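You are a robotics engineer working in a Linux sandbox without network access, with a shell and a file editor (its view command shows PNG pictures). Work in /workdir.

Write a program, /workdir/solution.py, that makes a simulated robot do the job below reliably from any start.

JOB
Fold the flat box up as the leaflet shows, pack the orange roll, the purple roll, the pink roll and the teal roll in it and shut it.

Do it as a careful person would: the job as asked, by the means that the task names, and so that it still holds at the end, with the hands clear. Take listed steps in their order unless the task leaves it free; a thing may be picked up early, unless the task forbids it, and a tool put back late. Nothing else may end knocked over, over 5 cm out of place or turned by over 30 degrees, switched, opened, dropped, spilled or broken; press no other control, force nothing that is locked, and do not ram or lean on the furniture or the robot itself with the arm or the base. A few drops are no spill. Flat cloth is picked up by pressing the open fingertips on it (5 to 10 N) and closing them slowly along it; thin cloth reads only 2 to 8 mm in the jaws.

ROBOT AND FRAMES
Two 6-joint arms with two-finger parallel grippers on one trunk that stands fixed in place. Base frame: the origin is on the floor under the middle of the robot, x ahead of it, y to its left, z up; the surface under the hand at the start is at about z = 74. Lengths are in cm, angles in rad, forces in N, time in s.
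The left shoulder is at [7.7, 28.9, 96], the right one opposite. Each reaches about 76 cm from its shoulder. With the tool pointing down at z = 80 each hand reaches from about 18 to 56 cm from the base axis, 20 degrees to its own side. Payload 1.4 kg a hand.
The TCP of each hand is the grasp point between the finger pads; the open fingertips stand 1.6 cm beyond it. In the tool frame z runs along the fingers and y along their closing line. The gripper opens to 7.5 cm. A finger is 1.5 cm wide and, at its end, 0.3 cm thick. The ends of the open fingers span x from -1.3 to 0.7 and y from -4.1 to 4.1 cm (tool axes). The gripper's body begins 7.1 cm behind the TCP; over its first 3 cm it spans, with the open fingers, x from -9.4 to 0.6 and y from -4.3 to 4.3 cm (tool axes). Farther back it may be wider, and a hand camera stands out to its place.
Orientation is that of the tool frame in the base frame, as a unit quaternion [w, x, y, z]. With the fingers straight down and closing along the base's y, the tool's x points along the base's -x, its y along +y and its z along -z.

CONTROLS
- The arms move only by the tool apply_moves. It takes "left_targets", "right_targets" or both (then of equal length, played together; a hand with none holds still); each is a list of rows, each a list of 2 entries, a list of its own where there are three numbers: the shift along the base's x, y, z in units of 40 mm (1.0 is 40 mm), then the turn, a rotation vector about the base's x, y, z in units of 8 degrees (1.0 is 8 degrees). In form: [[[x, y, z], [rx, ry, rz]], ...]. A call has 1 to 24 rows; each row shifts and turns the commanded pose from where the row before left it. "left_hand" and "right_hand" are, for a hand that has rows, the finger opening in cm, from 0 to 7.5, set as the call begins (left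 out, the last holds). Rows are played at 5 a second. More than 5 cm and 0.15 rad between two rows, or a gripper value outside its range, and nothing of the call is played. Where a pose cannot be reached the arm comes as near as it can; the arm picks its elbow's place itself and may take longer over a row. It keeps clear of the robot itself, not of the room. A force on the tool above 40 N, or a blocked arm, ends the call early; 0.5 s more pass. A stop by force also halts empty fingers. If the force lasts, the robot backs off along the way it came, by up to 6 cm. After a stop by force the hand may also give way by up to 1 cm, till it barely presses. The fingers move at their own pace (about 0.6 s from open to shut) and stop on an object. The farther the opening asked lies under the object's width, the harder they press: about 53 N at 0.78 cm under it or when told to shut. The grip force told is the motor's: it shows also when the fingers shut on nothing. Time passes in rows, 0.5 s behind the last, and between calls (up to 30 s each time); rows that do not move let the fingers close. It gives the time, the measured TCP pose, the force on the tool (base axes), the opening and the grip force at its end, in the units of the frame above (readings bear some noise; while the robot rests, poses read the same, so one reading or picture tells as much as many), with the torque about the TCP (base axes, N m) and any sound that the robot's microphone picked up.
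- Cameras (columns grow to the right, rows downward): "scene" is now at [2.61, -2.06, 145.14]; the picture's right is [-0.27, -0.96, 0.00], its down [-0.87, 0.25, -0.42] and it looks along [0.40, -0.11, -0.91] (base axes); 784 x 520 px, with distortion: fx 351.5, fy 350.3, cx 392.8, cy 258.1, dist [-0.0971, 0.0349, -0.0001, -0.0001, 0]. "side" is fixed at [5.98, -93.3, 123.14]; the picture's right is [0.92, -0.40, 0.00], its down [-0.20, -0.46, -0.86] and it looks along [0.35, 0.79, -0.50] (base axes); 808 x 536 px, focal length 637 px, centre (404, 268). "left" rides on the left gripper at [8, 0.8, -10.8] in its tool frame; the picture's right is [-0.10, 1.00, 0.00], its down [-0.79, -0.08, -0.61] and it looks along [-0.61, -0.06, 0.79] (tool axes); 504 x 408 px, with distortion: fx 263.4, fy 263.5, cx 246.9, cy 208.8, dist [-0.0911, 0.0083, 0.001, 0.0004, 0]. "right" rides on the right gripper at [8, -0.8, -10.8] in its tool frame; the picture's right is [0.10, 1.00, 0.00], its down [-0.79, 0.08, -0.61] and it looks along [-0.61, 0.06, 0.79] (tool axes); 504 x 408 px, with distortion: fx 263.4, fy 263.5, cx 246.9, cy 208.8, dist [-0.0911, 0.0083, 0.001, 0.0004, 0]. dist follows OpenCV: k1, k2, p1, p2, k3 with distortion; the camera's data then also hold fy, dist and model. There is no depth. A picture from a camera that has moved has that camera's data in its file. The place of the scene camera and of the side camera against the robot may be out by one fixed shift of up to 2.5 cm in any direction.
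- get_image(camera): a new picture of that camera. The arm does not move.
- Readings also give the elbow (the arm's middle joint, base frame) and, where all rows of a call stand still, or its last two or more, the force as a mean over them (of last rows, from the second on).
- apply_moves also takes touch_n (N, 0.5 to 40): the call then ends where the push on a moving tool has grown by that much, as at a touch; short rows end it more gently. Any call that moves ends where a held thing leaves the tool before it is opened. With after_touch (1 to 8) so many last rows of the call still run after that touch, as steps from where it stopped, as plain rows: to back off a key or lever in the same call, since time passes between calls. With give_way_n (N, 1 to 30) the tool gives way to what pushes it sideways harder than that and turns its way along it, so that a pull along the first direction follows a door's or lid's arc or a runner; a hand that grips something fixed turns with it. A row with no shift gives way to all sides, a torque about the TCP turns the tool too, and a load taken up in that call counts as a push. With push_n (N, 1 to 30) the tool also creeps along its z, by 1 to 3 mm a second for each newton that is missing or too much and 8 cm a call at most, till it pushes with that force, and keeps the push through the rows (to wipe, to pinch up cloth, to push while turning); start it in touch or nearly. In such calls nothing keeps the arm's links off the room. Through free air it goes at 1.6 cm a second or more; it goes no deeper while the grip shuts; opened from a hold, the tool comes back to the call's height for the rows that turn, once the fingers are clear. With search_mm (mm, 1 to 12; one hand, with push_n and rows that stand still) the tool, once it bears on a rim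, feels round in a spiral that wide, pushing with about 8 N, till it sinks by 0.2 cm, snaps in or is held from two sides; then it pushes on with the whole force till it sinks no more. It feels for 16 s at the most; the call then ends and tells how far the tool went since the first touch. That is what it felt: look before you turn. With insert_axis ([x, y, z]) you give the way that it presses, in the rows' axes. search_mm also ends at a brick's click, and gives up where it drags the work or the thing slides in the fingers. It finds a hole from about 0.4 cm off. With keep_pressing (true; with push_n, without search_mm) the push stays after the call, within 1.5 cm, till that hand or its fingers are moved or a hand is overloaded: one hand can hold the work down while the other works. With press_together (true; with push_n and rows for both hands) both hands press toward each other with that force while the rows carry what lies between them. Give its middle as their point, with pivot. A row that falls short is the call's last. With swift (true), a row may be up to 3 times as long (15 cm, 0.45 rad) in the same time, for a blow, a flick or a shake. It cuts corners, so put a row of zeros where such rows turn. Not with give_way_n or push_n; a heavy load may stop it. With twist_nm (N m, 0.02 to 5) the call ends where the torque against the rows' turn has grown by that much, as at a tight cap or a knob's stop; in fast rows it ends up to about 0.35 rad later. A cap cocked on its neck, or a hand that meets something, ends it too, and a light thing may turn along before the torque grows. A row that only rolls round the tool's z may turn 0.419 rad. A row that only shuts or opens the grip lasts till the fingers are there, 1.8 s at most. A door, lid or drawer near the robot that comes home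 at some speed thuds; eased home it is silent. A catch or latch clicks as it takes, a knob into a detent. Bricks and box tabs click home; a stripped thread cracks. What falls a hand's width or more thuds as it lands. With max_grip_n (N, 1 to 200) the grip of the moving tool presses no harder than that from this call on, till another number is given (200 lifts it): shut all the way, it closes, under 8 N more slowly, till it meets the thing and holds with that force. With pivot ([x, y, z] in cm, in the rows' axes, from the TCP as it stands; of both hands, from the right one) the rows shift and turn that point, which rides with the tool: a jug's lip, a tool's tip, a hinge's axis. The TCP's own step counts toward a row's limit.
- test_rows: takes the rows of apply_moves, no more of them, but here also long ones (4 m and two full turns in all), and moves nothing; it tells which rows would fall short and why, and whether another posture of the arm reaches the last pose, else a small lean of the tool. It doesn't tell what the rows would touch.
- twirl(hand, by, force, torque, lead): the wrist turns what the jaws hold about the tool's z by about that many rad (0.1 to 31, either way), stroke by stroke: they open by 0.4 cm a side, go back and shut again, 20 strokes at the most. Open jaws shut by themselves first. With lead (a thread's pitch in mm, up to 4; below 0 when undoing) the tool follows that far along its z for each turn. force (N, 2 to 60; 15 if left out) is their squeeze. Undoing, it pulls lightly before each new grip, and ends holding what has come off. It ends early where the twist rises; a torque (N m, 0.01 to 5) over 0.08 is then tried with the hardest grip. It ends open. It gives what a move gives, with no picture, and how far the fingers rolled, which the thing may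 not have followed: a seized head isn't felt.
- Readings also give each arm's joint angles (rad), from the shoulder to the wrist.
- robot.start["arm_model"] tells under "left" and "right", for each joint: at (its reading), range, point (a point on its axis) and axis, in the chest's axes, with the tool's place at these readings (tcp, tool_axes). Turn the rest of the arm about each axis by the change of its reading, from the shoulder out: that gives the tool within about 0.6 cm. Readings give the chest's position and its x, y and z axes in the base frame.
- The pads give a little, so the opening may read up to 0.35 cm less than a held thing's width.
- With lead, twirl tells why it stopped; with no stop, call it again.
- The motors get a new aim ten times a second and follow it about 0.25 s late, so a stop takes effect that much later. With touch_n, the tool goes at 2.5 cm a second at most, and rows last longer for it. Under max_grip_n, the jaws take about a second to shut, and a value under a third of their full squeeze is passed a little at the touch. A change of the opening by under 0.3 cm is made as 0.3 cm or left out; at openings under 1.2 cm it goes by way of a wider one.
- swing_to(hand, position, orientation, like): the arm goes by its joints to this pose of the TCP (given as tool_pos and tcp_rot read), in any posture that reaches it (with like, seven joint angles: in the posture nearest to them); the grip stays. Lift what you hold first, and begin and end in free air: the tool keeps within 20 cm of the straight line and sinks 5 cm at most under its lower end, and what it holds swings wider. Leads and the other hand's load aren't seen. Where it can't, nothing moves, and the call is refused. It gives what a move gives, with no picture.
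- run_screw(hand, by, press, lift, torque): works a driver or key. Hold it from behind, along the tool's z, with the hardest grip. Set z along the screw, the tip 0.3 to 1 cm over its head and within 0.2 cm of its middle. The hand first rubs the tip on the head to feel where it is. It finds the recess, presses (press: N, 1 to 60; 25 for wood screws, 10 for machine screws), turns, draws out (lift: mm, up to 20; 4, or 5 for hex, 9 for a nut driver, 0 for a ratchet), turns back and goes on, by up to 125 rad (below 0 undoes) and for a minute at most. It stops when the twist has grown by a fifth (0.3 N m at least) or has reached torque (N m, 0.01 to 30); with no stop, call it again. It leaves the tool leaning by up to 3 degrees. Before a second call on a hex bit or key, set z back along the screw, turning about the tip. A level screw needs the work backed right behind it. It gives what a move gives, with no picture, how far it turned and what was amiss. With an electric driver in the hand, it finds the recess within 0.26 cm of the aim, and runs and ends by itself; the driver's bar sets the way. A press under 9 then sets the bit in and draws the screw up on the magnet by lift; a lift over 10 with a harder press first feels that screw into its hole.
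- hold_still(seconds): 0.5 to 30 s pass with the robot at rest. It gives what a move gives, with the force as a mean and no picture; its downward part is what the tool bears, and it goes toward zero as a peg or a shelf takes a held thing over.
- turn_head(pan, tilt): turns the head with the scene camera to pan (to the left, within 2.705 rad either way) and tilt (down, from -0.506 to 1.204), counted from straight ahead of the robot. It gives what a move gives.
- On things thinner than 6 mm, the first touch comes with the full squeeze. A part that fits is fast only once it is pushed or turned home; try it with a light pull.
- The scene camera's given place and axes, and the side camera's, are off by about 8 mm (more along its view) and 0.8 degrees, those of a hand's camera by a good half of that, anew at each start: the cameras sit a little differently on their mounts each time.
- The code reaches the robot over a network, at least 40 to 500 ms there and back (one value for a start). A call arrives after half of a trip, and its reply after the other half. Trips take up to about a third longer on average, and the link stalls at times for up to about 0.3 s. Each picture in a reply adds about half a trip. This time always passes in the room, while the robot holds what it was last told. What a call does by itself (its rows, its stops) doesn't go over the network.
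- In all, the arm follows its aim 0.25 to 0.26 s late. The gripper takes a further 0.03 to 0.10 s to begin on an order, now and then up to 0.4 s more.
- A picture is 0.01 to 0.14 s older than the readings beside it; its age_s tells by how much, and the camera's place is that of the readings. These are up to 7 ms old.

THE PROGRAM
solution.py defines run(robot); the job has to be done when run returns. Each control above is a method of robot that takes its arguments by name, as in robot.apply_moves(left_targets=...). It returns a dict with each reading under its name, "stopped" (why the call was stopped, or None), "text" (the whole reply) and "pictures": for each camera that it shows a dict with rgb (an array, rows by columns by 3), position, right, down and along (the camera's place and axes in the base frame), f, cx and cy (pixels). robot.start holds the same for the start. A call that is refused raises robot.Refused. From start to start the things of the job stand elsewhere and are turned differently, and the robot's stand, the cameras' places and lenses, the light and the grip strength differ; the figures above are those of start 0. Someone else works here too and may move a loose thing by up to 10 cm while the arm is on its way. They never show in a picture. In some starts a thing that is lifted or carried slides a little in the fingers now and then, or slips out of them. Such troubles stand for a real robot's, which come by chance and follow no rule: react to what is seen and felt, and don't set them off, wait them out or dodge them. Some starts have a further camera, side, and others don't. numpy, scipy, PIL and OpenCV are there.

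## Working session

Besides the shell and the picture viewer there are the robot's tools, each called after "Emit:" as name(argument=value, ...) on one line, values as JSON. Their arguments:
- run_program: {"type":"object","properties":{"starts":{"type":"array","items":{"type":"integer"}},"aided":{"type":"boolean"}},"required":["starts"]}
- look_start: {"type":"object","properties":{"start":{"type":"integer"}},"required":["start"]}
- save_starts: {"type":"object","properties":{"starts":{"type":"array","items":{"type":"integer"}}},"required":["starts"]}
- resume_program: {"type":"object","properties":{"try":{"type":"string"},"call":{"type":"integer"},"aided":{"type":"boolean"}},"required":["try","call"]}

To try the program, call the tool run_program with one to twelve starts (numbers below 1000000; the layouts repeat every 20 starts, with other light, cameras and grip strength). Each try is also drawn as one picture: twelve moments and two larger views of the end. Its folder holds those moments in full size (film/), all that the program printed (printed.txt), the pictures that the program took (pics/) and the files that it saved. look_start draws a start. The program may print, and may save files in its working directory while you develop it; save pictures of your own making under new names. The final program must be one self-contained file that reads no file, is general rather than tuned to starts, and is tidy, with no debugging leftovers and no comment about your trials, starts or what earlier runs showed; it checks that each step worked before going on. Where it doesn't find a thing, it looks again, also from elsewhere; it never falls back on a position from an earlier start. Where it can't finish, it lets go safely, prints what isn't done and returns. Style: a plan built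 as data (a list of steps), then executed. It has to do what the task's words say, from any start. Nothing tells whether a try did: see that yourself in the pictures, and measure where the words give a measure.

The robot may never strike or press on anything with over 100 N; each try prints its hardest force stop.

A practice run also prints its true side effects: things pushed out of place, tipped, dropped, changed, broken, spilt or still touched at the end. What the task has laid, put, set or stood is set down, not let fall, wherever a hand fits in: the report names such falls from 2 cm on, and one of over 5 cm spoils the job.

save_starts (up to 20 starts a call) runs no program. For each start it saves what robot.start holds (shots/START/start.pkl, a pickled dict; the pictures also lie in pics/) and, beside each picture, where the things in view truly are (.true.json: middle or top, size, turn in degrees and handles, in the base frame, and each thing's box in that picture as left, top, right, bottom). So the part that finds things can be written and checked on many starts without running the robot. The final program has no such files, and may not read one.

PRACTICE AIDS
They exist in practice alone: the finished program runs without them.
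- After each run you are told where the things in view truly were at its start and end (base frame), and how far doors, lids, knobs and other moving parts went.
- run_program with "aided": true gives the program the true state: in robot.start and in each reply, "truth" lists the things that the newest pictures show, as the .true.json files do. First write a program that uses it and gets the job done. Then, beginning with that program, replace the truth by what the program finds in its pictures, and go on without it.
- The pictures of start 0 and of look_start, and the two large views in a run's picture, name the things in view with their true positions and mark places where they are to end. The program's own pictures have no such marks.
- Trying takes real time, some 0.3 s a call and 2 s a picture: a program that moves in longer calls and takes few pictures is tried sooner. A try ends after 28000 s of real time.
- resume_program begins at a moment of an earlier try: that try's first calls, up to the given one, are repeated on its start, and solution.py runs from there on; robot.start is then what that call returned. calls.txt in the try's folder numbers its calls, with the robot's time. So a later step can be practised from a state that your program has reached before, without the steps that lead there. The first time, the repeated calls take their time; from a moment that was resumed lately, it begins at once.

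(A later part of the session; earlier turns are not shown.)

```bash
cd /workdir && ls && cat mk.sh && wc -l src/*.py devbot.py common.py && cat src/a_geom.py
```

```text
__pycache__
cam.py
common.py
devbot.py
dv.py
e17.py
e18.py
e19.py
e20.py
e21.py
e22.py
e23.py
e24.py
e25.py
e26.py
e27.py
e28.py
f.sh
flatfit.py
l.sh
lk.py
mk.sh
mock.py
mont.py
old
p.sh
pics
runs
shots
solution.py
src
start0
t11.py
t12.py
t13.py
t14.py
t15.py
t16.py
v
#!/bin/bash
cd /workdir; cat src/[a-y]_*.py devbot.py common.py $1 > solution.py; python3 -m py_compile solution.py
  274 src/a_geom.py
  196 src/b_vision.py
  325 src/c_robot.py
   36 src/d_fold.py
  256 src/e_roll.py
  118 src/f_twist.py
    3 src/g_front.py
   90 devbot.py
   40 common.py
 1338 total
import copy

import cv2
import numpy as np
from scipy.spatial.transform import Rotation

# ---------------------------------------------------------------- geometry
# Lengths are in cm. Hinge angles and leans are in degrees, joint angles in radians.

TABLE = 74.0
X, Y, UP = np.eye(3)
HANDS = ("left", "right")


class Failed(Exception):
    """A step did not work."""


def vec(*values):
    return np.array(values, float)


def unit(v):
    return v / (np.linalg.norm(v, axis=-1, keepdims=True) + 1e-12)


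def sin(degrees):
    return np.sin(np.radians(degrees))


def cos(degrees):
    return np.cos(np.radians(degrees))


def turn(axis, degrees):
    return cv2.Rodrigues(np.asarray(axis, float) * np.radians(degrees))[0]


def rotation_vector(R):
    return Rotation.from_matrix(R).as_rotvec()


def about(k, radians):
    """Rotations about base axis k, for an array of angles."""
    i, j = (k + 1) % 3, (k + 2) % 3
    R = np.zeros(np.shape(radians) + (3, 3))
    R[..., k, k] = 1
    R[..., i, i] = R[..., j, j] = np.cos(radians)
    R[..., j, i] = np.sin(radians)
    R[..., i, j] = -R[..., j, i]
    return R


def between(a, b, t):
    """The pose a share t of the way from pose a to pose b."""
    return a[0] + (b[0] - a[0]) * t, cv2.Rodrigues(rotation_vector(b[1] @ a[1].T) * t)[0] @ a[1]


# ---------------------------------------------------------------- the arms' shape

SHOULDER, UPPER_ARM, FOREARM, WRIST = vec(2, 0, 0), vec(0, 0, 26.4), vec(24.5, 0, 6), vec(7.4, 0, 0)
WRIST_TO_TCP = vec(4.4, 0, 16.63)
TOOL_AT_ZERO = np.array([[0, 0, 1.0], [0, 1, 0], [-1, 0, 0]])
LOWEST = vec(-2.58, -1.536, -1.536, -1.536, -1.536, -2.059)
HIGHEST = vec(2.58, 2.059, 1.483, 1.536, 1.536, 2.059)
TIP = 1.8
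WIDE = 7.4

# Balls (x, y, z, radius; tool axes) that cover a finger, counted from its pad, and the rest of the hand.
FINGER_BALLS = np.array([(x, y, z, r) for xs, y, z, r in (
    ((0,), .2, 1.0, .8), ((-.3, -1.6), .3, -.3, 1.0), ((-.4, -2.1, -3.5), .5, -2.0, 1.25),
    ((-.6, -3, -5.2), .9, -3.9, 1.5), ((-.7, -3.2, -5.7, -8), 1.2, -5.9, 1.7)) for x in xs])
HAND_BALLS = np.array([(x, y, -8.3, 2.4) for x in (-1.4, -4.4, -7.4) for y in (-2.4, 2.4)]
                      + [(-4.4, 0, z, 3.3) for z in (-10.5, -13.5, -16.5)]
                      + [(1, 0, -12.3, 1.5), (3.5, 0, -12.3, 1.5), (6, 0, -12.3, 1.5), (8.6, 0, -12.1, 2.4)])
LINK_RADII = vec(4.2, 4.2, 4.2, 4.2, 4.2, 4.2, 4.2, 4.2, 4.6, 5.4, 4.4)
UPPER_BALLS = slice(2 * len(FINGER_BALLS), 2 * len(FINGER_BALLS) + 4)


class Linkage:
    """Kinematics of one arm. Joints are counted from the pose with the upper arm up and the hand ahead."""

    def __init__(self, base):
        self.base = base

    def frames(self, q):
        """Joint places, joint axes and the tool's pose."""
        yaw = about(2, q[..., 0])
        upper, fore, pitch = (yaw @ about(1, q[..., 1:n].sum(-1)) for n in (2, 3, 4))
        R = pitch @ about(2, q[..., 4]) @ about(0, q[..., 5]) @ TOOL_AT_ZERO
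        shoulder = self.base + yaw @ SHOULDER
        elbow = shoulder + upper @ UPPER_ARM
        bend = elbow + fore @ FOREARM
        wrist = bend + pitch @ WRIST
        places = np.stack([self.base + 0 * wrist, shoulder, elbow, bend, wrist, wrist], -2)
        axes = np.stack([yaw[..., 2], yaw[..., 1], yaw[..., 1], yaw[..., 1], pitch[..., 2], R[..., 2]], -2)
        return places, axes, wrist + R @ WRIST_TO_TCP, R

    def pose(self, q):
        return self.frames(q)[2:]

    def jacobian(self, q, point=None):
        places, axes, p, _ = self.frames(q)
        return np.vstack([np.cross(axes, (p if point is None else point) - places).T, axes.T])

    def joints(self, p, R):
        """The joints for a pose; NaN beyond the arm's length."""
        w = p - R @ WRIST_TO_TCP - self.base
        yaw = np.arctan2(w[..., 1], w[..., 0])
        M = about(2, -yaw) @ R @ TOOL_AT_ZERO.T
        pitch = np.arctan2(-M[..., 2, 0], M[..., 0, 0])
        out = np.hypot(w[..., 0], w[..., 1]) - SHOULDER[0] - WRIST[0] * np.cos(pitch)
        up = w[..., 2] + WRIST[0] * np.sin(pitch)
        a, b = UPPER_ARM[2], np.linalg.norm(FOREARM)
        c = (out ** 2 + up ** 2 - a * a - b * b) / (2 * a * b)
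        bend = np.arccos(np.where(np.abs(c) < 1, c, np.nan))
        shoulder = np.arctan2(out, up) - np.arctan2(b * np.sin(bend), a + b * np.cos(bend))
        elbow = bend - np.arctan2(FOREARM[0], FOREARM[2])
        return np.stack([yaw, shoulder, elbow, pitch - shoulder - elbow,
                         np.arcsin(np.clip(M[..., 1, 0], -1, 1)), np.arctan2(-M[..., 1, 2], M[..., 1, 1])], -1)

    def balls(self, q, opening):
        """Centres and radii of balls that cover the arm: the fingers first, the camera last."""
        places, axes, p, R = self.frames(q)
        shoulder, elbow, bend, wrist = (places[..., k, :] for k in (1, 2, 3, 4))
        crook = elbow + about(2, q[..., 0]) @ about(1, q[..., 1] + q[..., 2]) @ vec(3, 0, 5.5)
        links = [shoulder + (elbow - shoulder) * t for t in (0, .25, .5, .75, 1)]
        links += [crook + (bend - crook) * t for t in (0, .25, .5, .75, 1)] + [wrist + 6.8 * axes[..., 4, :]]
        finger = FINGER_BALLS + [0, opening / 2, 0, 0]
        hand = np.vstack([finger, finger * [1, -1, 1, 1], HAND_BALLS])
        on_hand = p[..., None, :] + hand[:, :3] @ np.swapaxes(R, -1, -2)
        n = 2 * len(finger)
        centres = np.concatenate([on_hand[..., :n, :], np.stack(links, -2), on_hand[..., n:, :]], -2)
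        return centres, np.r_[hand[:n, 3], LINK_RADII, hand[n:, 3]]


# ---------------------------------------------------------------- the box's shape
# Box axes: the origin is in the middle of the base, on the table; y points to the front wall,
# x to the side that is called far.

HALF = 0.15


def mirrored(outline):
    return [(-x, y) for x, y in outline[::-1]]


SIDE = [(8.15, -8.3), (12.07, -8.3), (12.07, 8.3), (8.15, 8.3)]
FRONT_EAR = [(8.38, 8.3), (11.9, 8.3), (11.9, 11.45), (10.95, 13.3), (8.38, 13.3)]
BACK_EAR = [(8.38, -12.9), (10.95, -12.9), (11.9, -11.1), (11.9, -8.3), (8.38, -8.3)]
WING = [(7.7, -28.25), (10.8, -27.05), (10.8, -16.5), (10.3, -15.4), (9.4, -14.3), (8.5, -13.6), (7.7, -13.25)]
SLOTS = [[(x, 7.85), (x + 3.6, 7.85), (x + 3.6, 8.2), (x, 8.2)] for x in (-6.3, 2.7)]

# Each panel on the flat blank: its parent, the middle of its crease, the way it points from there,
# its outline (counter-clockwise) and which sides of that outline are cut edges.
PANELS = {
    "base": (None, None, None, [(-8.15, -8.66), (8.15, -8.66), (8.15, 8.67), (-8.15, 8.67)], ()),
    "far side": ("base", (8.15, 0), X, SIDE, (1,)),
    "near side": ("base", (-8.15, 0), -X, mirrored(SIDE), (1,)),
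    "far front ear": ("far side", (10.15, 8.3), Y, FRONT_EAR, (1, 2, 3, 4)),
    "near front ear": ("near side", (-10.15, 8.3), Y, mirrored(FRONT_EAR), (0, 1, 2, 4)),
    "far back ear": ("far side", (10.15, -8.3), -Y, BACK_EAR, (0, 1, 2, 4)),
    "near back ear": ("near side", (-10.15, -8.3), -Y, mirrored(BACK_EAR), (1, 2, 3, 4)),
    "front wall": ("base", (0, 8.67), Y, [(-8.2, 8.67), (8.2, 8.67), (8.2, 12.56), (-8.2, 12.56)], (1, 3)),
    "wall top": ("front wall", (0, 12.56), Y, [(-7.85, 12.56), (7.85, 12.56), (7.85, 13.24), (-7.85, 13.24)], (1, 3)),
    "inner wall": ("wall top", (0, 13.24), Y, [(-7.85, 13.24), (7.85, 13.24), (7.55, 16.95), (-7.55, 16.95)], (1, 2, 3)),
    "back wall": ("base", (0, -8.66), -Y, [(-8.15, -12.58), (8.15, -12.58), (8.15, -8.66), (-8.15, -8.66)], (1, 3)),
    "lid": ("back wall", (0, -12.58), -Y, [(-7.7, -28.85), (7.7, -28.85), (7.7, -12.58), (-7.7, -12.58)], ()),
    "far wing": ("lid", (7.7, -21.5), X, WING, (0, 1, 2, 3, 4, 5)),
    "near wing": ("lid", (-7.7, -21.5), -X, mirrored(WING), (0, 1, 2, 3, 4, 5)),
    "flap": ("lid", (0, -28.85), -Y, [(-6.05, -31.95), (6.05, -31.95), (7.2, -28.85), (-7.2, -28.85)], (0, 1, 3)),
}
NAMES = list(PANELS)


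def family(name):
    """A panel and all that hang on it."""
    return [name] + [n for child in NAMES if PANELS[child][0] == name for n in family(child)]


def panel_planes():
    """Each panel as the planes (normal, offset) round it, its two faces first, and which of them are cut."""
    planes, cut = np.zeros((len(NAMES), 9, 4)), np.zeros((len(NAMES), 9), bool)
    planes[:] = (0, 0, 1, HALF)
    planes[:, 1] = (0, 0, -1, HALF)
    for k, name in enumerate(NAMES):
        outline = np.array(PANELS[name][3])
        along = unit(np.roll(outline, -1, 0) - outline)
        normal = np.c_[along[:, 1], -along[:, 0]]
        planes[k, 2:2 + len(outline)] = np.c_[normal, np.zeros(len(outline)), (normal * outline).sum(1)]
        cut[k, [2 + i for i in PANELS[name][4]]] = True
    return planes, cut


def edge_points(step=0.4):
    """Points on both rims of all edges but the tabs', with their tangents and their panels' numbers."""
    edges = [(k, PANELS[n][3], i) for k, n in enumerate(NAMES) for i in range(len(PANELS[n][3]))]
    edges += [(0, slot[::-1], i) for slot in SLOTS for i in (0, 2)]
    points, tangents, owners = [], [], []
    for k, outline, i in edges:
        a, b = vec(*outline[i], 0), vec(*outline[(i + 1) % len(outline)], 0)
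        length = np.linalg.norm(b - a)
        count = max(1, int((length - .4) / step))
        for t in (np.arange(count) + .5) / count * (length - .4) + .2:
            point = a + unit(b - a) * t
            for z in () if point[1] > 16.9 and 2.6 < abs(point[0]) < 6.4 else (HALF, -HALF):
                points.append(point + UP * z)
                tangents.append(unit(b - a))
                owners.append(k)
    return np.array(points), np.array(tangents), np.array(owners)


PLANES, CUT = panel_planes()
EDGE_POINTS, EDGE_TANGENTS, EDGE_OWNERS = edge_points()


class Box:
    """Where the box lies (x, y, heading) and how far each crease is folded."""

    def __init__(self, place, angles=None):
        self.place = np.array(place, float)
        self.angles = dict(angles or {name: 0.0 for name in NAMES[1:]})
        self.R = turn(UP, self.place[2])
        self.origin = vec(*self.place[:2], TABLE)
        frames = {"base": (self.R, self.origin + UP * HALF)}
        for name in NAMES[1:]:
            parent, crease, way = PANELS[name][:3]
            R, shift = frames[parent]
            Q, crease = turn(np.cross(way, UP), self.angles[name]), vec(*crease, 0)
            frames[name] = R @ Q, shift + R @ (crease - Q @ crease)
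        self.turns, self.shifts = (np.array([frames[n][i] for n in NAMES]) for i in (0, 1))

    def folded(self, changes):
        return Box(self.place, {**self.angles, **changes})

    def at(self, point):
        """A point in box axes, in the base frame."""
        return self.origin + np.asarray(point, float) @ self.R.T

    def on(self, name, point):
        """A point of a panel, given as on the flat blank, in the base frame."""
        k = NAMES.index(name)
        return self.shifts[k] + np.asarray(point, float) @ self.turns[k].T

    def crease(self, name):
        """The middle and the axis of a panel's crease."""
        _, middle, way = PANELS[name][:3]
        return self.on(name, vec(*middle, 0)), self.turns[NAMES.index(name)] @ np.cross(way, UP)

    def planes(self):
        normals = PLANES[..., :3] @ self.turns.transpose(0, 2, 1)
        return normals, PLANES[..., 3] + (normals * self.shifts[:, None]).sum(-1)

    def distances(self, points):
        """About how far points are from each panel."""
        normals, offsets = self.planes()
        out = (points @ normals.reshape(-1, 3).T).reshape(points.shape[:-1] + offsets.shape) - offsets
        return np.hypot(np.maximum(out[..., :2].max(-1), 0), np.maximum(out[..., 2:].max(-1), 0))

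    def cast(self, eye, rays):
        """What rays meet (0 nothing, 1 a cut edge, 2 a face of the card) and how far away."""
        normals, offsets = self.planes()
        slope = (rays @ normals.reshape(-1, 3).T).reshape((-1,) + offsets.shape) + 1e-12
        t = (offsets - normals @ eye) / slope
        entry = np.where(slope < 0, t, -np.inf)
        depth = entry.max(-1)
        depth[(depth > np.where(slope > 0, t, np.inf).min(-1)) | (depth < 0)] = np.inf
        rows, first = np.arange(len(rays)), depth.argmin(1)
        depth, plane = depth[rows, first], entry[rows, first].argmax(1)
        kind = np.where(np.isinf(depth), 0, np.where(CUT[first, plane], 1, 2))
        spot = (eye + rays * np.where(kind > 0, depth, 0)[:, None] - self.origin) @ self.R
        for slot in SLOTS:
            kind[(first == 0) & ((spot[:, :2] > slot[0]) & (spot[:, :2] < slot[2])).all(1)] = 1
        return kind, depth
```

```bash
cd /workdir && cat src/c_robot.py
```

```text
# ---------------------------------------------------------------- moving the arms

STIFFNESS = vec(8000, 8000, 8000, 1000, 1000, 1000)        # of the motors, N cm / rad
FLEX = vec(2, 2, 3, 10, 10, 10) * 1e-5                     # of what the motors do not read, rad / N cm
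STICTION = vec(.005, -.003, .016, .0115, .014, .012)       # how far friction lets a joint trail, rad
STICTION_BY_REACH = vec(0, .00065, 0, 0, 0, 0)             # more of it for each cm that the wrist is out
MOST_GIVE = .42                                            # a joint that trails by much more counts as blocked, rad
SAG = vec(0, .0025, .005, 0, 0, 0)
PLATFORM = vec(-40, -42, 79), vec(16.6, 42, 86)             # corners of the plate that carries the arms
PARKED = {"left": vec(.2, -.3, .4, .9, 0, 0), "right": vec(-1, -.3, .4, .9, 0, 0)}
ERRORS = {"left": slice(3, 9), "right": slice(9, 15), "scene": slice(15, 21)}


class Stopped(Failed):
    """The robot ended a move early."""


def wrench(force, lever=(0, 0, 0)):
    """A force that acts at lever from the TCP."""
    return np.r_[force, np.cross(lever, force)]


def block_distance(points, low, high):
    return np.linalg.norm(np.maximum(np.maximum(low - points, points - high), 0), axis=-1)


class Arm(Linkage):
    """One arm. Its true joints are the read ones plus an offset that the hand camera measures."""

    def __init__(self, name, start):
        points = np.array(start["arm_model"][name]["point"]) @ np.array(start["chest axes"]) + start["chest position"]
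        super().__init__(vec(*points[0, :2], points[1, 2]))
        self.name = name
        self.offset = np.zeros(6)
        self.mounts = []
        self.unsure = False
        self.read(start)
        self.accept()
        (p, R), view = self.reading, View(start["pictures"][name])
        self.camera = R.T @ (view.eye - p), R.T @ view.R

    def read(self, reply):
        w, *xyz = reply[self.name + "_tcp_rot"]
        self.reading = vec(*reply[self.name + "_tool_pos"]), Rotation.from_quat([*xyz, w]).as_matrix()
        self.felt = vec(*reply[self.name + "_force"], *np.multiply(reply[self.name + "_torque"], 100))
        self.opening = reply[self.name + "_opening"]
        self.squeeze = reply[self.name + "_finger_force"]

    def accept(self):
        """Take the measured pose as the commanded one, as the robot does after a stop."""
        self.told = self.reading
        self.aim = self.joints(*self.reading)
        self.slack, self.trim, self.load = np.zeros((3, 6))

    @property
    def q(self):
        q = self.joints(*self.reading) + self.offset
        torque = self.jacobian(q).T @ self.felt
        friction = 1.15 * self.stiction(q) * STIFFNESS
        return q + FLEX * (torque - np.clip(torque, -friction, friction))

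    @property
    def now(self):
        return self.pose(self.q)

    @property
    def goal(self):
        return self.aim + self.offset

    def stiction(self, q):
        return STICTION + STICTION_BY_REACH * max(np.linalg.norm((self.frames(q)[0][4] - self.base)[:2]), 8)

    def margin(self, q):
        """How far joints are from their limits; negative where they cannot be reached."""
        q = q - self.offset
        return np.nan_to_num(np.minimum(q - LOWEST, HIGHEST - q).min(-1), nan=-1)

    def give(self, q, load):
        """How far the joints yield to a load that the hand exerts."""
        places, axes, p, _ = self.frames(q)
        return (np.cross(axes, p[..., None, :] - places) @ load[:3] + axes @ load[3:]) * (1 / STIFFNESS + FLEX)

    def command(self, q, load):
        """The pose to command so that the arm, for all its friction, gets to joints q and exerts load there."""
        aim = q - self.offset
        self.slack = np.clip(self.slack + 400 * (aim - self.aim), -1, 1)
        self.aim, self.load = aim, load
        give = self.give(q, load)
        ahead = aim + self.slack * self.stiction(q) - SAG + self.trim + give / max(1, np.abs(give).max() / MOST_GIVE)
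        self.told = self.pose(np.clip(ahead, LOWEST + .004, HIGHEST - .004))
        return self.told


class Robot:
    """The two arms, and what is known of the things round them."""

    def __init__(self, api):
        self.api = api
        self.arms = {name: Arm(name, api.start) for name in HANDS}
        self.box = None
        self.leaflet = None
        self.bracing = None
        self.low_things = []
        self.scene_error = np.zeros(6)
        self.doubt = np.diag(np.r_[np.zeros(15), 1.5, 1.5, 1.5, .012, .012, .012] ** 2)
        for name, arm in self.arms.items():
            J = arm.jacobian(arm.q)[:3]
            self.doubt[ERRORS[name], ERRORS[name]] = np.linalg.inv(np.diag(np.radians([1.5, 3, 3, 4, 2.5, 2.5]) ** -2) + J.T @ J)

    def take(self, reply):
        for arm in self.arms.values():
            arm.read(reply)
        return reply

    def play(self, paths, grips=None, loads=None, squeeze=None, wait=0, **options):
        """Play joint paths, one row a point. A hand's load grows to the given one over the first rows."""
        count = max(map(len, paths.values())) + wait
        poses = {}
        for name, path in paths.items():
            arm = self.arms[name]
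            if arm.margin(np.array(path)).min() < -.03:
                raise Failed(f"the {name} arm cannot reach there")
        for name, path in paths.items():
            arm = self.arms[name]
            before, after = arm.load, (loads or {}).get(name, np.zeros(6))
            shares = np.minimum(1, np.arange(1, count + 1) / min(4, count))[:, None]
            ramp = after if np.ndim(after) == 2 else before + (after - before) * shares
            poses[name] = [arm.told] + [arm.command(path[min(i, len(path) - 1)], ramp[min(i, len(ramp) - 1)])
                                        for i in range(count)]
        rows = {name: [] for name in paths}
        for i in range(count):
            steps = {name: (p[i + 1][0] - p[i][0], rotation_vector(p[i + 1][1] @ p[i][1].T)) for name, p in poses.items()}
            parts = 1 + int(max(max(np.linalg.norm(a) / 4.5, np.linalg.norm(b) / .14) for a, b in steps.values()))
            for name, (a, b) in steps.items():
                rows[name] += [[list(a / 4 / parts), list(np.degrees(b) / 8 / parts)]] * parts
        options.update({name + "_hand": float(np.clip(width, 0, 7.5)) for name, width in (grips or {}).items()})
        if squeeze:
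            options["max_grip_n"] = squeeze
        for i in range(0, max(map(len, rows.values())), 24):
            reply = self.take(self.api.apply_moves(**{n + "_targets": r[i:i + 24] for n, r in rows.items()}, **options))
            trouble = reply["stopped"] or next((f"{k}: {v}" for k, v in reply.items() if "out of reach" in k), None)
            if trouble and "left the tool" in trouble:
                rest = {}
                for name, path in paths.items():
                    self.arms[name].accept()
                    rest[name] = path[np.abs(np.array(path) - self.arms[name].q).sum(1).argmin():]
                return self.play(rest, grips, loads, squeeze, wait)
            if trouble:
                for name, arm in self.arms.items():
                    if name in paths or name in trouble:
                        arm.accept()
                        arm.unsure = True
                raise Stopped(trouble)
        return reply

    def move(self, arm, *poses, step=1.5, swing=5, grip=None, load=None, **options):
        """Move one hand through poses on straight lines, by step cm or swing degrees a row at most."""
        path, last = [], arm.pose(arm.goal)
        for pose in poses or [last]:
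            angle = np.degrees(np.linalg.norm(rotation_vector(pose[1] @ last[1].T)))
            count = max(1, int(np.ceil(max(np.linalg.norm(pose[0] - last[0]) / step, angle / swing))))
            path += [arm.joints(*between(last, pose, (i + 1) / count)) for i in range(count)]
            last = pose
        return self.play({arm.name: path}, None if grip is None else {arm.name: grip},
                         None if load is None else {arm.name: load}, **options)

    def settle(self, arm, within=.12, tries=4, most=.03):
        """Trim the command until the hand is where it was sent."""
        for _ in range(tries):
            error = arm.goal - arm.q
            effects = arm.jacobian(arm.q, arm.now[0] + TIP * arm.now[1][:, 2]) * error * vec(1, 1, 1, 8, 8, 8)[:, None]
            if np.linalg.norm(effects.sum(1)) < within:
                return
            wrong = np.linalg.norm(effects, axis=0) > within / 2
            arm.trim = np.clip(arm.trim + error * (wrong & (arm.slack * np.sign(error) > .9)), -most, most)
            arm.slack = np.where(wrong, np.sign(error), arm.slack)
            self.move(arm, load=arm.load, wait=1)

    def land(self, arm, pose, gap=.6):
        """Lower the hand in short steps until it touches; how much higher than pose it does."""
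        self.move(arm, lifted(pose, gap), step=.5, wait=1)
        for height in np.arange(gap, -2.2, -.2):
            p, R = arm.now
            above = (p - pose[0] + TIP * (R - pose[1])[:, 2])[2]
            if arm.felt[2] > 5.5 or above > height + .85:
                return above
            self.move(arm, lifted(pose, height - .2), wait=1)
        raise Failed("the fingers found nothing to stand on")

    def other(self, arm):
        return self.arms["left" if arm.name == "right" else "right"]

    def clearance(self, arm, q, opening, box=None, touching=(), other=True, press=0):
        """How far the arm stays from everything at joints q. The fingers may be on the panels named in touching."""
        q = np.nan_to_num(q)
        centres, radii = arm.balls(q, opening)
        soft = centres[..., 2:] - TABLE
        if box or self.box:
            soft = np.concatenate([soft, (box or self.box).distances(centres)], -1)
        if touching:
            soft[..., :2 * len(FINGER_BALLS), :] += np.where(np.isin(["base"] + NAMES, ["base", *touching]), np.inf, 1)
        soft = soft.min(-1)
        as_told = arm.balls(q - arm.offset + arm.give(q, wrench(-1.2 * press * UP)), opening)[0]
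        gaps = [soft, block_distance(centres, *PLATFORM) - .5, block_distance(as_told, *PLATFORM) - .5]
        own = np.linalg.norm(centres[..., None, :] - centres[..., None, UPPER_BALLS, :], axis=-1).min(-1) - 6.5
        own[..., UPPER_BALLS.start:UPPER_BALLS.stop + 7] = np.inf
        gaps.append(own)
        if self.leaflet is not None:
            gaps.append((centres - self.leaflet[0]) @ self.leaflet[1])
        for middle, radius, top in self.low_things:
            out = np.maximum(np.linalg.norm(centres[..., :2] - middle[:2], axis=-1) - radius, 0)
            gaps.append(np.hypot(out, np.maximum(centres[..., 2] - top, 0)))
        if other is not False:
            partner = self.other(arm)
            places, sizes = partner.balls(partner.goal[None] if other is True else other, partner.opening if other is True else WIDE)
            places, sizes = places.reshape(-1, 3), np.tile(sizes, len(places))
            squares = (centres ** 2).sum(-1)[..., None] + (places ** 2).sum(-1) - 2 * centres @ places.T
            gaps.append((np.sqrt(np.maximum(squares, 0)) - sizes).min(-1) - 2.7)
        return (np.min(gaps, 0) - radii).min(-1)

    def travel(self, arm, pose, grip=None):
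        """Go to a pose through free air, round whatever is in the way."""
        start, end = arm.goal, arm.joints(*pose)
        if arm.margin(end) < 0:
            raise Failed(f"the {arm.name} arm cannot reach there")
        width = max(arm.opening, grip or 0)

        def line(*stops):
            return np.concatenate([np.linspace(a, b, 2 + int(np.abs((b - a) * vec(55, 45, 40, 30, 28, 22)).max() / 2.5))[1:]
                                   for a, b in zip(stops, stops[1:])])

        def raised(q, by):
            p, R = arm.pose(q)
            options = [arm.joints(p + UP * by, turn(np.cross(p - arm.base, UP) / 45, lean) @ R) for lean in (0, 15, 30, 50)]
            return next((o for o in options if arm.margin(o) > 0), q)

        ends = self.clearance(arm, np.array([start, end]), width)
        routes = [()] + [(raised(start, a), raised(end, b)) for a, b in ((4, 4), (9, 9), (3, 14), (14, 3), (18, 18))]
        random = np.random.default_rng(0)
        for _ in range(150):
            via = np.clip(raised((start + end) / 2, 8) + random.normal(0, .4, 6), LOWEST + .1, HIGHEST - .1)
            routes.append((raised(start, random.uniform(0, 14)), via, raised(end, random.uniform(0, 14))))
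        best = -np.inf, None
        for route in routes:
            path = line(start, *route, end)
            steps = np.arange(1, len(path) + 1)
            wanted = np.minimum(2.5, np.minimum(ends[0] - .2 + .2 * steps, ends[1] - .4 + .2 * steps[::-1]))
            spare = (self.clearance(arm, path, width) - wanted).min()
            best = max(best, (spare, path), key=lambda pair: pair[0])
            if spare >= 0:
                break
        if best[0] < -1.5:
            raise Failed(f"no free way for the {arm.name} hand")
        arm.trim = np.zeros(6)
        self.play({arm.name: best[1]}, None if grip is None else {arm.name: grip}, wait=2)
        if arm.unsure:
            *xyz, w = Rotation.from_matrix(arm.told[1]).as_quat()
            self.take(self.api.swing_to(hand=arm.name, position=list(arm.told[0]), orientation=[w, *xyz]))
            arm.unsure = False

    def park(self, arm):
        self.travel(arm, arm.pose(PARKED[arm.name]), WIDE)

    def make_way(self, arm, poses):
        """Park the other hand if it is near any of these poses."""
        partner = self.other(arm)
        q = arm.joints(np.array([p for p, _ in poses]), np.array([R for _, R in poses]))
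        centres = [each.balls(joints, WIDE)[0].reshape(-1, 3) for each, joints in ((arm, q), (partner, partner.goal))]
        if np.nanmin(np.linalg.norm(centres[0][:, None] - centres[1], axis=-1)) < 18:
            self.park(partner)

    # ------------------------------------------------------------ looking

    def view(self, camera):
        """A new picture. A hand camera's pose is corrected by all that is known of its arm."""
        view = View(self.api.get_image(camera=camera)["pictures"][camera])
        if camera in self.arms:
            arm = self.arms[camera]
            place, axes = arm.camera
            arm.reading = placed(view.eye, view.R @ axes.T, place)
            if len(arm.mounts) < 5 and (arm.opening > 5 or not arm.mounts):
                arm.mounts.append(mount_shift(view, arm.reading, arm.opening))
            p, R = arm.now
            view.eye, view.R = p + R @ (place + np.median(arm.mounts, 0)), R @ axes
        else:
            view.shift(self.scene_error)
        balls = [[part[:-4 if name == camera else None] for part in arm.balls(arm.q, arm.opening)]
                 for name, arm in self.arms.items()]
        view.balls = np.vstack([b[0] for b in balls]), np.concatenate([b[1] for b in balls]) + .1
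        return view

    def look(self, camera, ranges=None, slid=.6):
        """Measure the box with a camera, and with it that camera's own errors.

        ranges gives for each crease in doubt the span that its angle may lie in;
        slid is how far the box may have moved.
        """
        view, box, ranges = self.view(camera), self.box, ranges or {}
        link = np.zeros((6, 21))
        link[:, :3] = -np.array([[*X, 0, 0, 0], [*Y, 0, 0, 0], np.radians([*np.cross(UP, view.eye - box.origin), *UP])]).T
        arm = self.arms.get(camera)
        link[:, ERRORS[camera]] = arm.jacobian(arm.q, view.eye) if arm else np.eye(6)
        loose = {name: 3.0 for name in NAMES[1:] if box.angles[name] and name not in ranges}
        tries = []
        for far in (slid, 2.5 + slid):
            doubt = self.doubt + np.diag(np.r_[far, far, 3 * far, np.zeros(18)] ** 2)
            prior = link @ doubt @ link.T + np.diag(vec(.15, .15, .15, .007, .007, .007) ** 2)
            fit = best_fit(view, box, prior, loose if arm else {}, ranges)
            tries.append((fit.score - 8 * len(tries), fit, doubt, prior))
            if fit.agree > .8 * fit.count:
                break
        _, fit, doubt, prior = max(tries, key=lambda each: each[0])
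        self.seen = fit
        if not fit.good:
            raise Failed("the box is not seen where it should be")
        gain = doubt @ link.T @ np.linalg.inv(prior)
        change = gain @ fit.change
        self.doubt = doubt - gain @ (prior - fit.spread) @ gain.T
        for name, each in self.arms.items():
            each.offset = each.offset + change[ERRORS[name]]
        self.scene_error = self.scene_error + change[ERRORS["scene"]]
        self.box = Box(box.place + change[:3], fit.box.angles)
        return fit
```

```bash
cd /workdir && cat src/d_fold.py src/e_roll.py
```

```text
# ---------------------------------------------------------------- placing a hand

def tool(line, roll=0, lean=0, flip=1):
    """Fingers down and closing along the level way line. roll lifts the finger on that side,
    lean swings the fingers to the left of line, and flip = -1 puts the camera on the other side."""
    y = line * flip
    return turn(np.cross(line, UP), roll) @ turn(line, lean) @ np.c_[np.cross(UP, y), y, -UP]


def placed(point, R, tip=(0, 0, TIP)):
    """The pose that brings a point of the tool to a point in the room."""
    return point - R @ np.asarray(tip, float), R


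def lifted(pose, by):
    return pose[0] + UP * by, pose[1]


def merit(robot, arm, poses, opening=WIDE, **options):
    """How well the arm takes all these poses: negative if one is out of reach or not clear."""
    q = arm.joints(np.array([p for p, _ in poses]), np.array([R for _, R in poses]))
    margin = arm.margin(q).min()
    if margin < 0 or np.abs(np.diff(q[:, 5])).max(initial=0) > 2.5:
        return margin - 9
    return min(margin * 10 - .4, robot.clearance(arm, q, opening, **{'touching': NAMES, **options}).min())


def choose(options, rate, what):
    """The option with the highest rating, which has to be positive."""
    options = list(options)
    ratings = [rate(option) for option in options]
    if max(ratings) <= 0:
        raise Failed(f"no way to {what}")
    return options[int(np.argmax(ratings))]


# ---------------------------------------------------------------- folding a panel off the table

STICKS, SLIDES = 36, 62  # slants between a panel and a pad: below one its edge sticks, above the other it slides
PRESS, INWARD = 22, 2    # how the thumb bears on the card, N
CREASE_YIELD = 1.25      # N cm for each cm of crease
CREASE_LENGTH = {name: 3.5 if "ear" in name else 15 if "wing" in name else 14.4 if name == "flap" else 16 for name in NAMES}
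WIDTH = {"far side": 3.92, "near side": 3.92, "front wall": 3.89, "wall top": .68, "inner wall": 3.71,
         "back wall": 3.92, "lid": 16.27, "flap": 3.1, "far wing": 3.1, "near wing": 3.1}


def springs_back_to(angle):
    return np.maximum(.6 * (angle - 13), 0)


def crease_torque(name, angle, rest):
    return CREASE_YIELD * CREASE_LENGTH[name] * np.clip((angle - rest) / (15 + rest / 1.5), -1, 1)


def heading(degrees):
    return vec(cos(degrees), sin(degrees))


def cross(a, b):
    return a[0] * b[1] - a[1] * b[0]


class Section:
    """A hand in a cut across a chain of panels. Points are (out, up) from the first crease, which lies on the table."""

    def __init__(self, robot, arm, chain, along, lean, flip):
        self.robot, self.arm, self.chain = robot, arm, chain
        self.along, self.lean, self.flip = along, lean, flip
        self.widths = np.array([WIDTH[name] for name in chain])
        self.rim = (.6, .45) if chain == ["front wall"] else (0, -HALF)
        self.aim()

    def aim(self):
        middle, self.axis = self.robot.box.crease(self.chain[0])
        self.axis = unit(self.axis * [1, 1, 0])
        self.middle, self.out = middle + self.axis * self.along, np.cross(UP, self.axis)
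        self.rests = np.array([self.robot.box.angles[name] for name in self.chain])

    def point(self, out, up):
        return self.middle + self.out * out + UP * up

    def pose(self, point, roll, side=0, back=0):
        """The hand with its fingertips' line through point, which lies side cm outward of the jaws' middle."""
        R = tool(self.out, roll, self.lean, self.flip)
        corner = .55 * np.sign(self.lean * self.flip)
        return placed(self.point(*(point + back * heading(roll + 90))), R, (corner, self.flip * side, TIP))

    def thumbed(self, roll, opening, thumb, back=0):
        return self.pose(thumb, roll, -opening / 2, back)

    def load(self, pose, point, force, twist=0):
        """A force (out, up) at a point, and a torque that folds."""
        return wrench(self.out * force[0] + UP * force[1], self.point(*point) - pose[0]) + np.r_[0, 0, 0, self.axis * twist]

    def bent(self, total):
        """The creases' angles where they share alike in raising the last panel to this angle."""
        return self.rests + (total - self.rests.sum()) / len(self.chain)

    def corners(self, angles):
        slopes = np.cumsum(angles)
        return np.cumsum(np.c_[np.r_[0, self.widths * cos(slopes)], np.r_[0, self.widths * sin(slopes)]], 0)

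    def edge(self, angles):
        """The outer rim of the last panel's edge."""
        return self.corners(angles)[-1] + self.rim[0] * heading(sum(angles)) + self.rim[1] * heading(sum(angles) + 90)

    def grip(self, total, inset, depth, steepest=90):
        """The roll, the opening and the thumb's place that hold the panel at an angle; None if there are none.

        The thumb stands inset from the crease. The edge sticks depth up the other pad until the panel slants
        enough to let it slide.
        """
        roll, way, deep = 0, heading(total), .38 * self.widths.sum()

        def roll_for(depth):
            roll = np.degrees(np.arctan2(*edge[::-1]) - np.arcsin(min(1, depth / np.linalg.norm(edge))))
            return roll if total - roll < 90 else np.degrees(np.arctan2(*(edge - depth * way)[::-1]))

        for _ in range(2):
            thumb = vec(-inset, HALF + .28 * sin(np.clip(roll, 0, steepest)))
            edge = self.edge(self.bent(total)) - thumb
            roll = roll_for(np.interp(total - roll_for(depth), (SLIDES, SLIDES + 25), (depth, deep)))
        locked, roll = roll > steepest > total - SLIDES, min(roll, steepest)
        opening = edge @ heading(roll) if total - roll < 90 else cross(edge, way) / sin(total - roll)
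        return None if locked or opening < 1.3 or edge @ heading(roll) < .45 else (roll, opening, thumb)

    def pinch(self, angles, roll, depth, back=0):
        """With the edge depth up the outer pad and the inner fingertip on the panel: the pose and the opening."""
        slant = min(sum(angles) - roll, 90)
        opening = (depth * cos(slant) + 2 * HALF) / sin(slant)
        return self.pose(self.edge(angles), roll, opening / 2, back - depth), opening

    def bending(self, pose, angles, press):
        """The load that bends the creases while it keeps the first one on the table."""
        return self.load(pose, (0, 0), (0, -press), crease_torque(self.chain[0], angles[0], self.rests[0]))

    def room(self, poses, opening, press=5, also=()):
        """For each pose how well the arm takes it; negative if it does not."""
        q = self.arm.joints(np.array([p for p, _ in poses]), np.array([R for _, R in poses]))
        touching = [PANELS[self.chain[0]][0]] + family(self.chain[0]) + list(also)
        return np.minimum(self.arm.margin(q) * 10 - .5, self.robot.clearance(self.arm, q, opening, None, touching, False, press) - .3)


def sections(robot, chain, alongs=(0, -1.5, 1.5, -3, 3), leans=(0, -10, 10, -20, 20)):
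    return [Section(robot, arm, chain, along, lean, flip)
            for arm in robot.arms.values() for along in alongs for lean in leans for flip in (1, -1)]


def first_grip(cut):
    """How far behind the crease the thumb can stand, and how far up the other pad the edge then lies."""
    width = cut.widths.sum()
    depth = np.clip(cut.edge(cut.rests)[1], 0, .38 * width)
    return next(d for d in np.arange(width + .9, 0, -.05) if cut.grip(cut.rests.sum(), d, depth)[1] < 6.7), depth


def best_section(robot, chain):
    """The hand and its place that fold a chain best, and a rating that is negative if none does."""
    cuts = sections(robot, chain)
    inset, depth = first_grip(cuts[0])
    first, opening, thumb = cuts[0].grip(cuts[0].rests.sum(), inset, depth)
    rolls = np.r_[first, np.arange(38, first, -5.)[::-1]]

    def rate(cut):
        poses = [cut.thumbed(first, opening, thumb, 7)] + [cut.thumbed(roll, opening, thumb) for roll in rolls]
        rooms = np.minimum.accumulate(cut.room(poses, WIDE, PRESS))[1:]
        cut.steepest, room = rolls[rooms > 0].max(initial=0), rooms[rolls >= 20][0]
        leaning = abs(cut.lean) / (45 if depth > .6 else 4)
        return room if room < 0 else max(.01, min(room, 1.5) + cut.steepest / 12 - leaning - abs(cut.along) / 20)

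    return max(((rate(cut), cut) for cut in cuts), key=lambda pair: pair[0])


def fold(robot, chain, most):
    """Fold a panel some way toward the angle most: a thumb presses behind its crease while the other finger
    carries its edge up and then, if the edge comes free to slide, pushes its face over."""
    rating, cut = best_section(robot, chain)
    if rating < 0:
        raise Failed(f"no way to fold the {chain[-1]}")
    arm, rest, (inset, depth) = cut.arm, cut.rests.sum(), first_grip(cut)
    first, opening, thumb = cut.grip(rest, inset, depth)
    first -= 1.5
    note("fold", chain, arm.name, cut.along, cut.lean, cut.flip, cut.steepest, f"rest {rest:.0f} inset {inset:.1f} depth {depth:.1f}")
    robot.make_way(arm, [cut.thumbed(first, opening, thumb, 7), cut.thumbed(cut.steepest, opening, thumb)])
    robot.travel(arm, cut.thumbed(first, opening, thumb, 7), WIDE)
    robot.look(arm.name)
    cut.aim()
    robot.move(arm, cut.thumbed(first, opening + .2, thumb, 1.2), step=1, wait=1)
    robot.settle(arm, .25)
    cut.middle += UP * robot.land(arm, cut.thumbed(first, opening + .2, thumb))
    down = cut.thumbed(first, opening, thumb)
    robot.move(arm, down, load=cut.load(down, thumb, (0, -2)), grip=opening - .2, squeeze=20, wait=3)
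    for share in (.5, 1):
        robot.move(arm, load=cut.load(down, thumb, (0, -PRESS * share)), wait=3)
    shallow = depth < .6
    robot.move(arm, load=cut.load(down, thumb, (-INWARD, -PRESS)), grip=0, squeeze=10, wait=3)
    trace(f"total {rest:.0f} roll {first:.0f} opening {opening:.2f} wider {arm.opening + .25 - opening:.2f} inset {inset:.2f}")
    inset += np.clip(arm.opening + .25 - opening, -.8, .3)
    reached, roll, waits = rest, first, 0
    while waits < 3:
        ahead = [t for t in np.minimum(reached + vec(10, 7, 4), most) if t > reached + 1 and cut.grip(t, inset, depth, cut.steepest)]
        if not ahead or inset < .2:
            break
        total = ahead[0]
        roll, opening, thumb = cut.grip(total, inset, depth, cut.steepest)
        goal = cut.thumbed(roll, opening, thumb)
        try:
            robot.move(arm, goal, swing=4.5, load=cut.load(goal, thumb, (-INWARD, -PRESS), 25 * (total - roll < 75)))
        except Stopped:
            break
        wider = arm.opening + .25 - opening
        trace(f"total {total:.0f} roll {roll:.0f} opening {opening:.2f} wider {wider:.2f} inset {inset:.2f}")
        if wider < -.7 and shallow:
            break
        if total - roll < STICKS and -.7 < wider < 0:
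            inset += wider / cos(roll)
            cut.middle += cut.out * wider / cos(roll)
        reached, waits = (reached, waits + 1) if wider > .4 else (total, 0)
        while wider < -.7 and reached < most and (cut.grip(reached + 5, inset, depth, cut.steepest) or (0, 0))[1] > arm.opening + .5:
            reached += 5
        if arm.opening < 1.2:
            reached = most
    rests = np.maximum(cut.rests, springs_back_to(cut.bent(reached)))
    back = cut.thumbed(np.clip(roll, 12, 25), WIDE, vec(-inset, thumb[1]))
    robot.move(arm, back, swing=7, load=cut.load(back, thumb, (0, -.6 * PRESS)), grip=WIDE, wait=2)
    robot.move(arm, load=cut.load(back, thumb, (0, -1)), wait=3)
    robot.move(arm, lifted(back, 5), step=1.2)
    robot.box = robot.box.folded(dict(zip(chain, rests)))


def take_edge(robot, cut, roll, depth, closed, press):
    """Straddle a raised edge and shut the jaws on it, while the panel rises to the angles closed."""
    arm = cut.arm
    robot.travel(arm, cut.pinch(cut.rests, roll, depth, depth + 5)[0], 6)
    robot.look(arm.name)
    cut.aim()
    pose, opening = cut.pinch(cut.rests, roll, depth)
    robot.move(arm, cut.pinch(cut.rests, roll, depth, depth + 1)[0], step=1, grip=opening + 1.2, wait=1)
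    robot.settle(arm, .25)
    if cut.edge(cut.rests)[1] - depth * cos(roll) < .4:
        cut.middle += UP * robot.land(arm, pose)
    else:
        robot.move(arm, pose, step=.4, wait=2)
    for share in (1 / 3, 2 / 3, 1):
        cut.middle += UP * .1
        angles = cut.rests + (closed - cut.rests) * share
        pose, opening = cut.pinch(angles, roll, depth)
        robot.move(arm, pose, load=cut.bending(pose, angles, press), grip=opening * (opening > 1.2), squeeze=200, step=.6, wait=2)


def steer(robot, cut, start, end, depth, press, wait=0):
    """Bend a pinched panel's chain from one set of angles to another."""
    count = max(1, int(np.ceil(max(np.abs(np.cumsum(end - start)).max() / 20, np.linalg.norm(cut.edge(end) - cut.edge(start)) / 5))))
    for i in range(count):
        stages = [start + (end - start) * (i + share) / count for share in (.25, .5, .75, 1)]
        poses = [cut.pinch(angles, sum(angles) - 90, depth)[0] for angles in stages]
        robot.move(cut.arm, *poses, swing=9, step=3, load=cut.bending(poses[-1], stages[-1], press), wait=wait * (i == count - 1))
        cut.rests = np.maximum(cut.rests, springs_back_to(stages[-1]))


def curl(robot, chain, most=165):
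    """Pinch a raised panel and turn it over, so that it springs back to a steep angle."""
    press, rolls = 5 * len(chain), np.arange(-25, most - 89, 5.)

    def depth_at(cut, roll):
        return min(2.2, (cut.edge(cut.rests)[1] + HALF) / cos(roll), (cut.widths[-1] - .6) * sin(cut.rests.sum() - roll))

    def rate(cut):
        turning = cut.room([cut.pinch(cut.bent(90 + roll), roll, 2)[0] for roll in rolls], 1)
        entering = cut.room([cut.pinch(cut.rests, roll, depth_at(cut, roll), back)[0] for roll in rolls[:6] for back in (0, 6)], 6)
        starts = np.flatnonzero(np.minimum(turning[:6], entering.reshape(-1, 2).min(1)) > 0)
        if not len(starts):
            return -1
        first = starts[np.abs(rolls[starts] - np.clip(cut.rests.sum() - 40, -25, 0)).argmin()]
        cut.rolls = rolls[first], rolls[first + np.argmax(np.r_[turning[first:], -1] < 0) - 1]
        return cut.rolls[1] - .4 * max(cut.rolls[0] - cut.rests.sum() + 40, 0) - abs(cut.lean) / 6 - abs(cut.along) / 3

    cut = choose(sections(robot, chain, leans=range(-30, 31, 10)), rate, f"turn the {chain[-1]} over")
    arm, (first, last) = cut.arm, cut.rolls
    depth = depth_at(cut, first)
    note("curl", chain, arm.name, cut.along, cut.lean, cut.flip, cut.rolls, round(depth, 1))
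    closed, over = cut.bent(90 + first), cut.bent(90 + last)
    robot.make_way(arm, [cut.pinch(cut.bent(90 + roll), roll, depth, back)[0] for roll in (first, last / 2, last) for back in (0, 7)])
    take_edge(robot, cut, first, depth, closed, press)
    steer(robot, cut, closed, over, depth, press, wait=2)
    eased = cut.bent(max(cut.rests.sum(), 90 + first))
    steer(robot, cut, over, eased, depth, 1, wait=1)
    robot.move(arm, grip=3, wait=3)
    robot.move(arm, cut.pinch(eased, sum(eased) - 90, depth, depth + 4)[0], step=1.2, grip=4)
    robot.box = robot.box.folded(dict(zip(chain, cut.rests)))
    return cut
```

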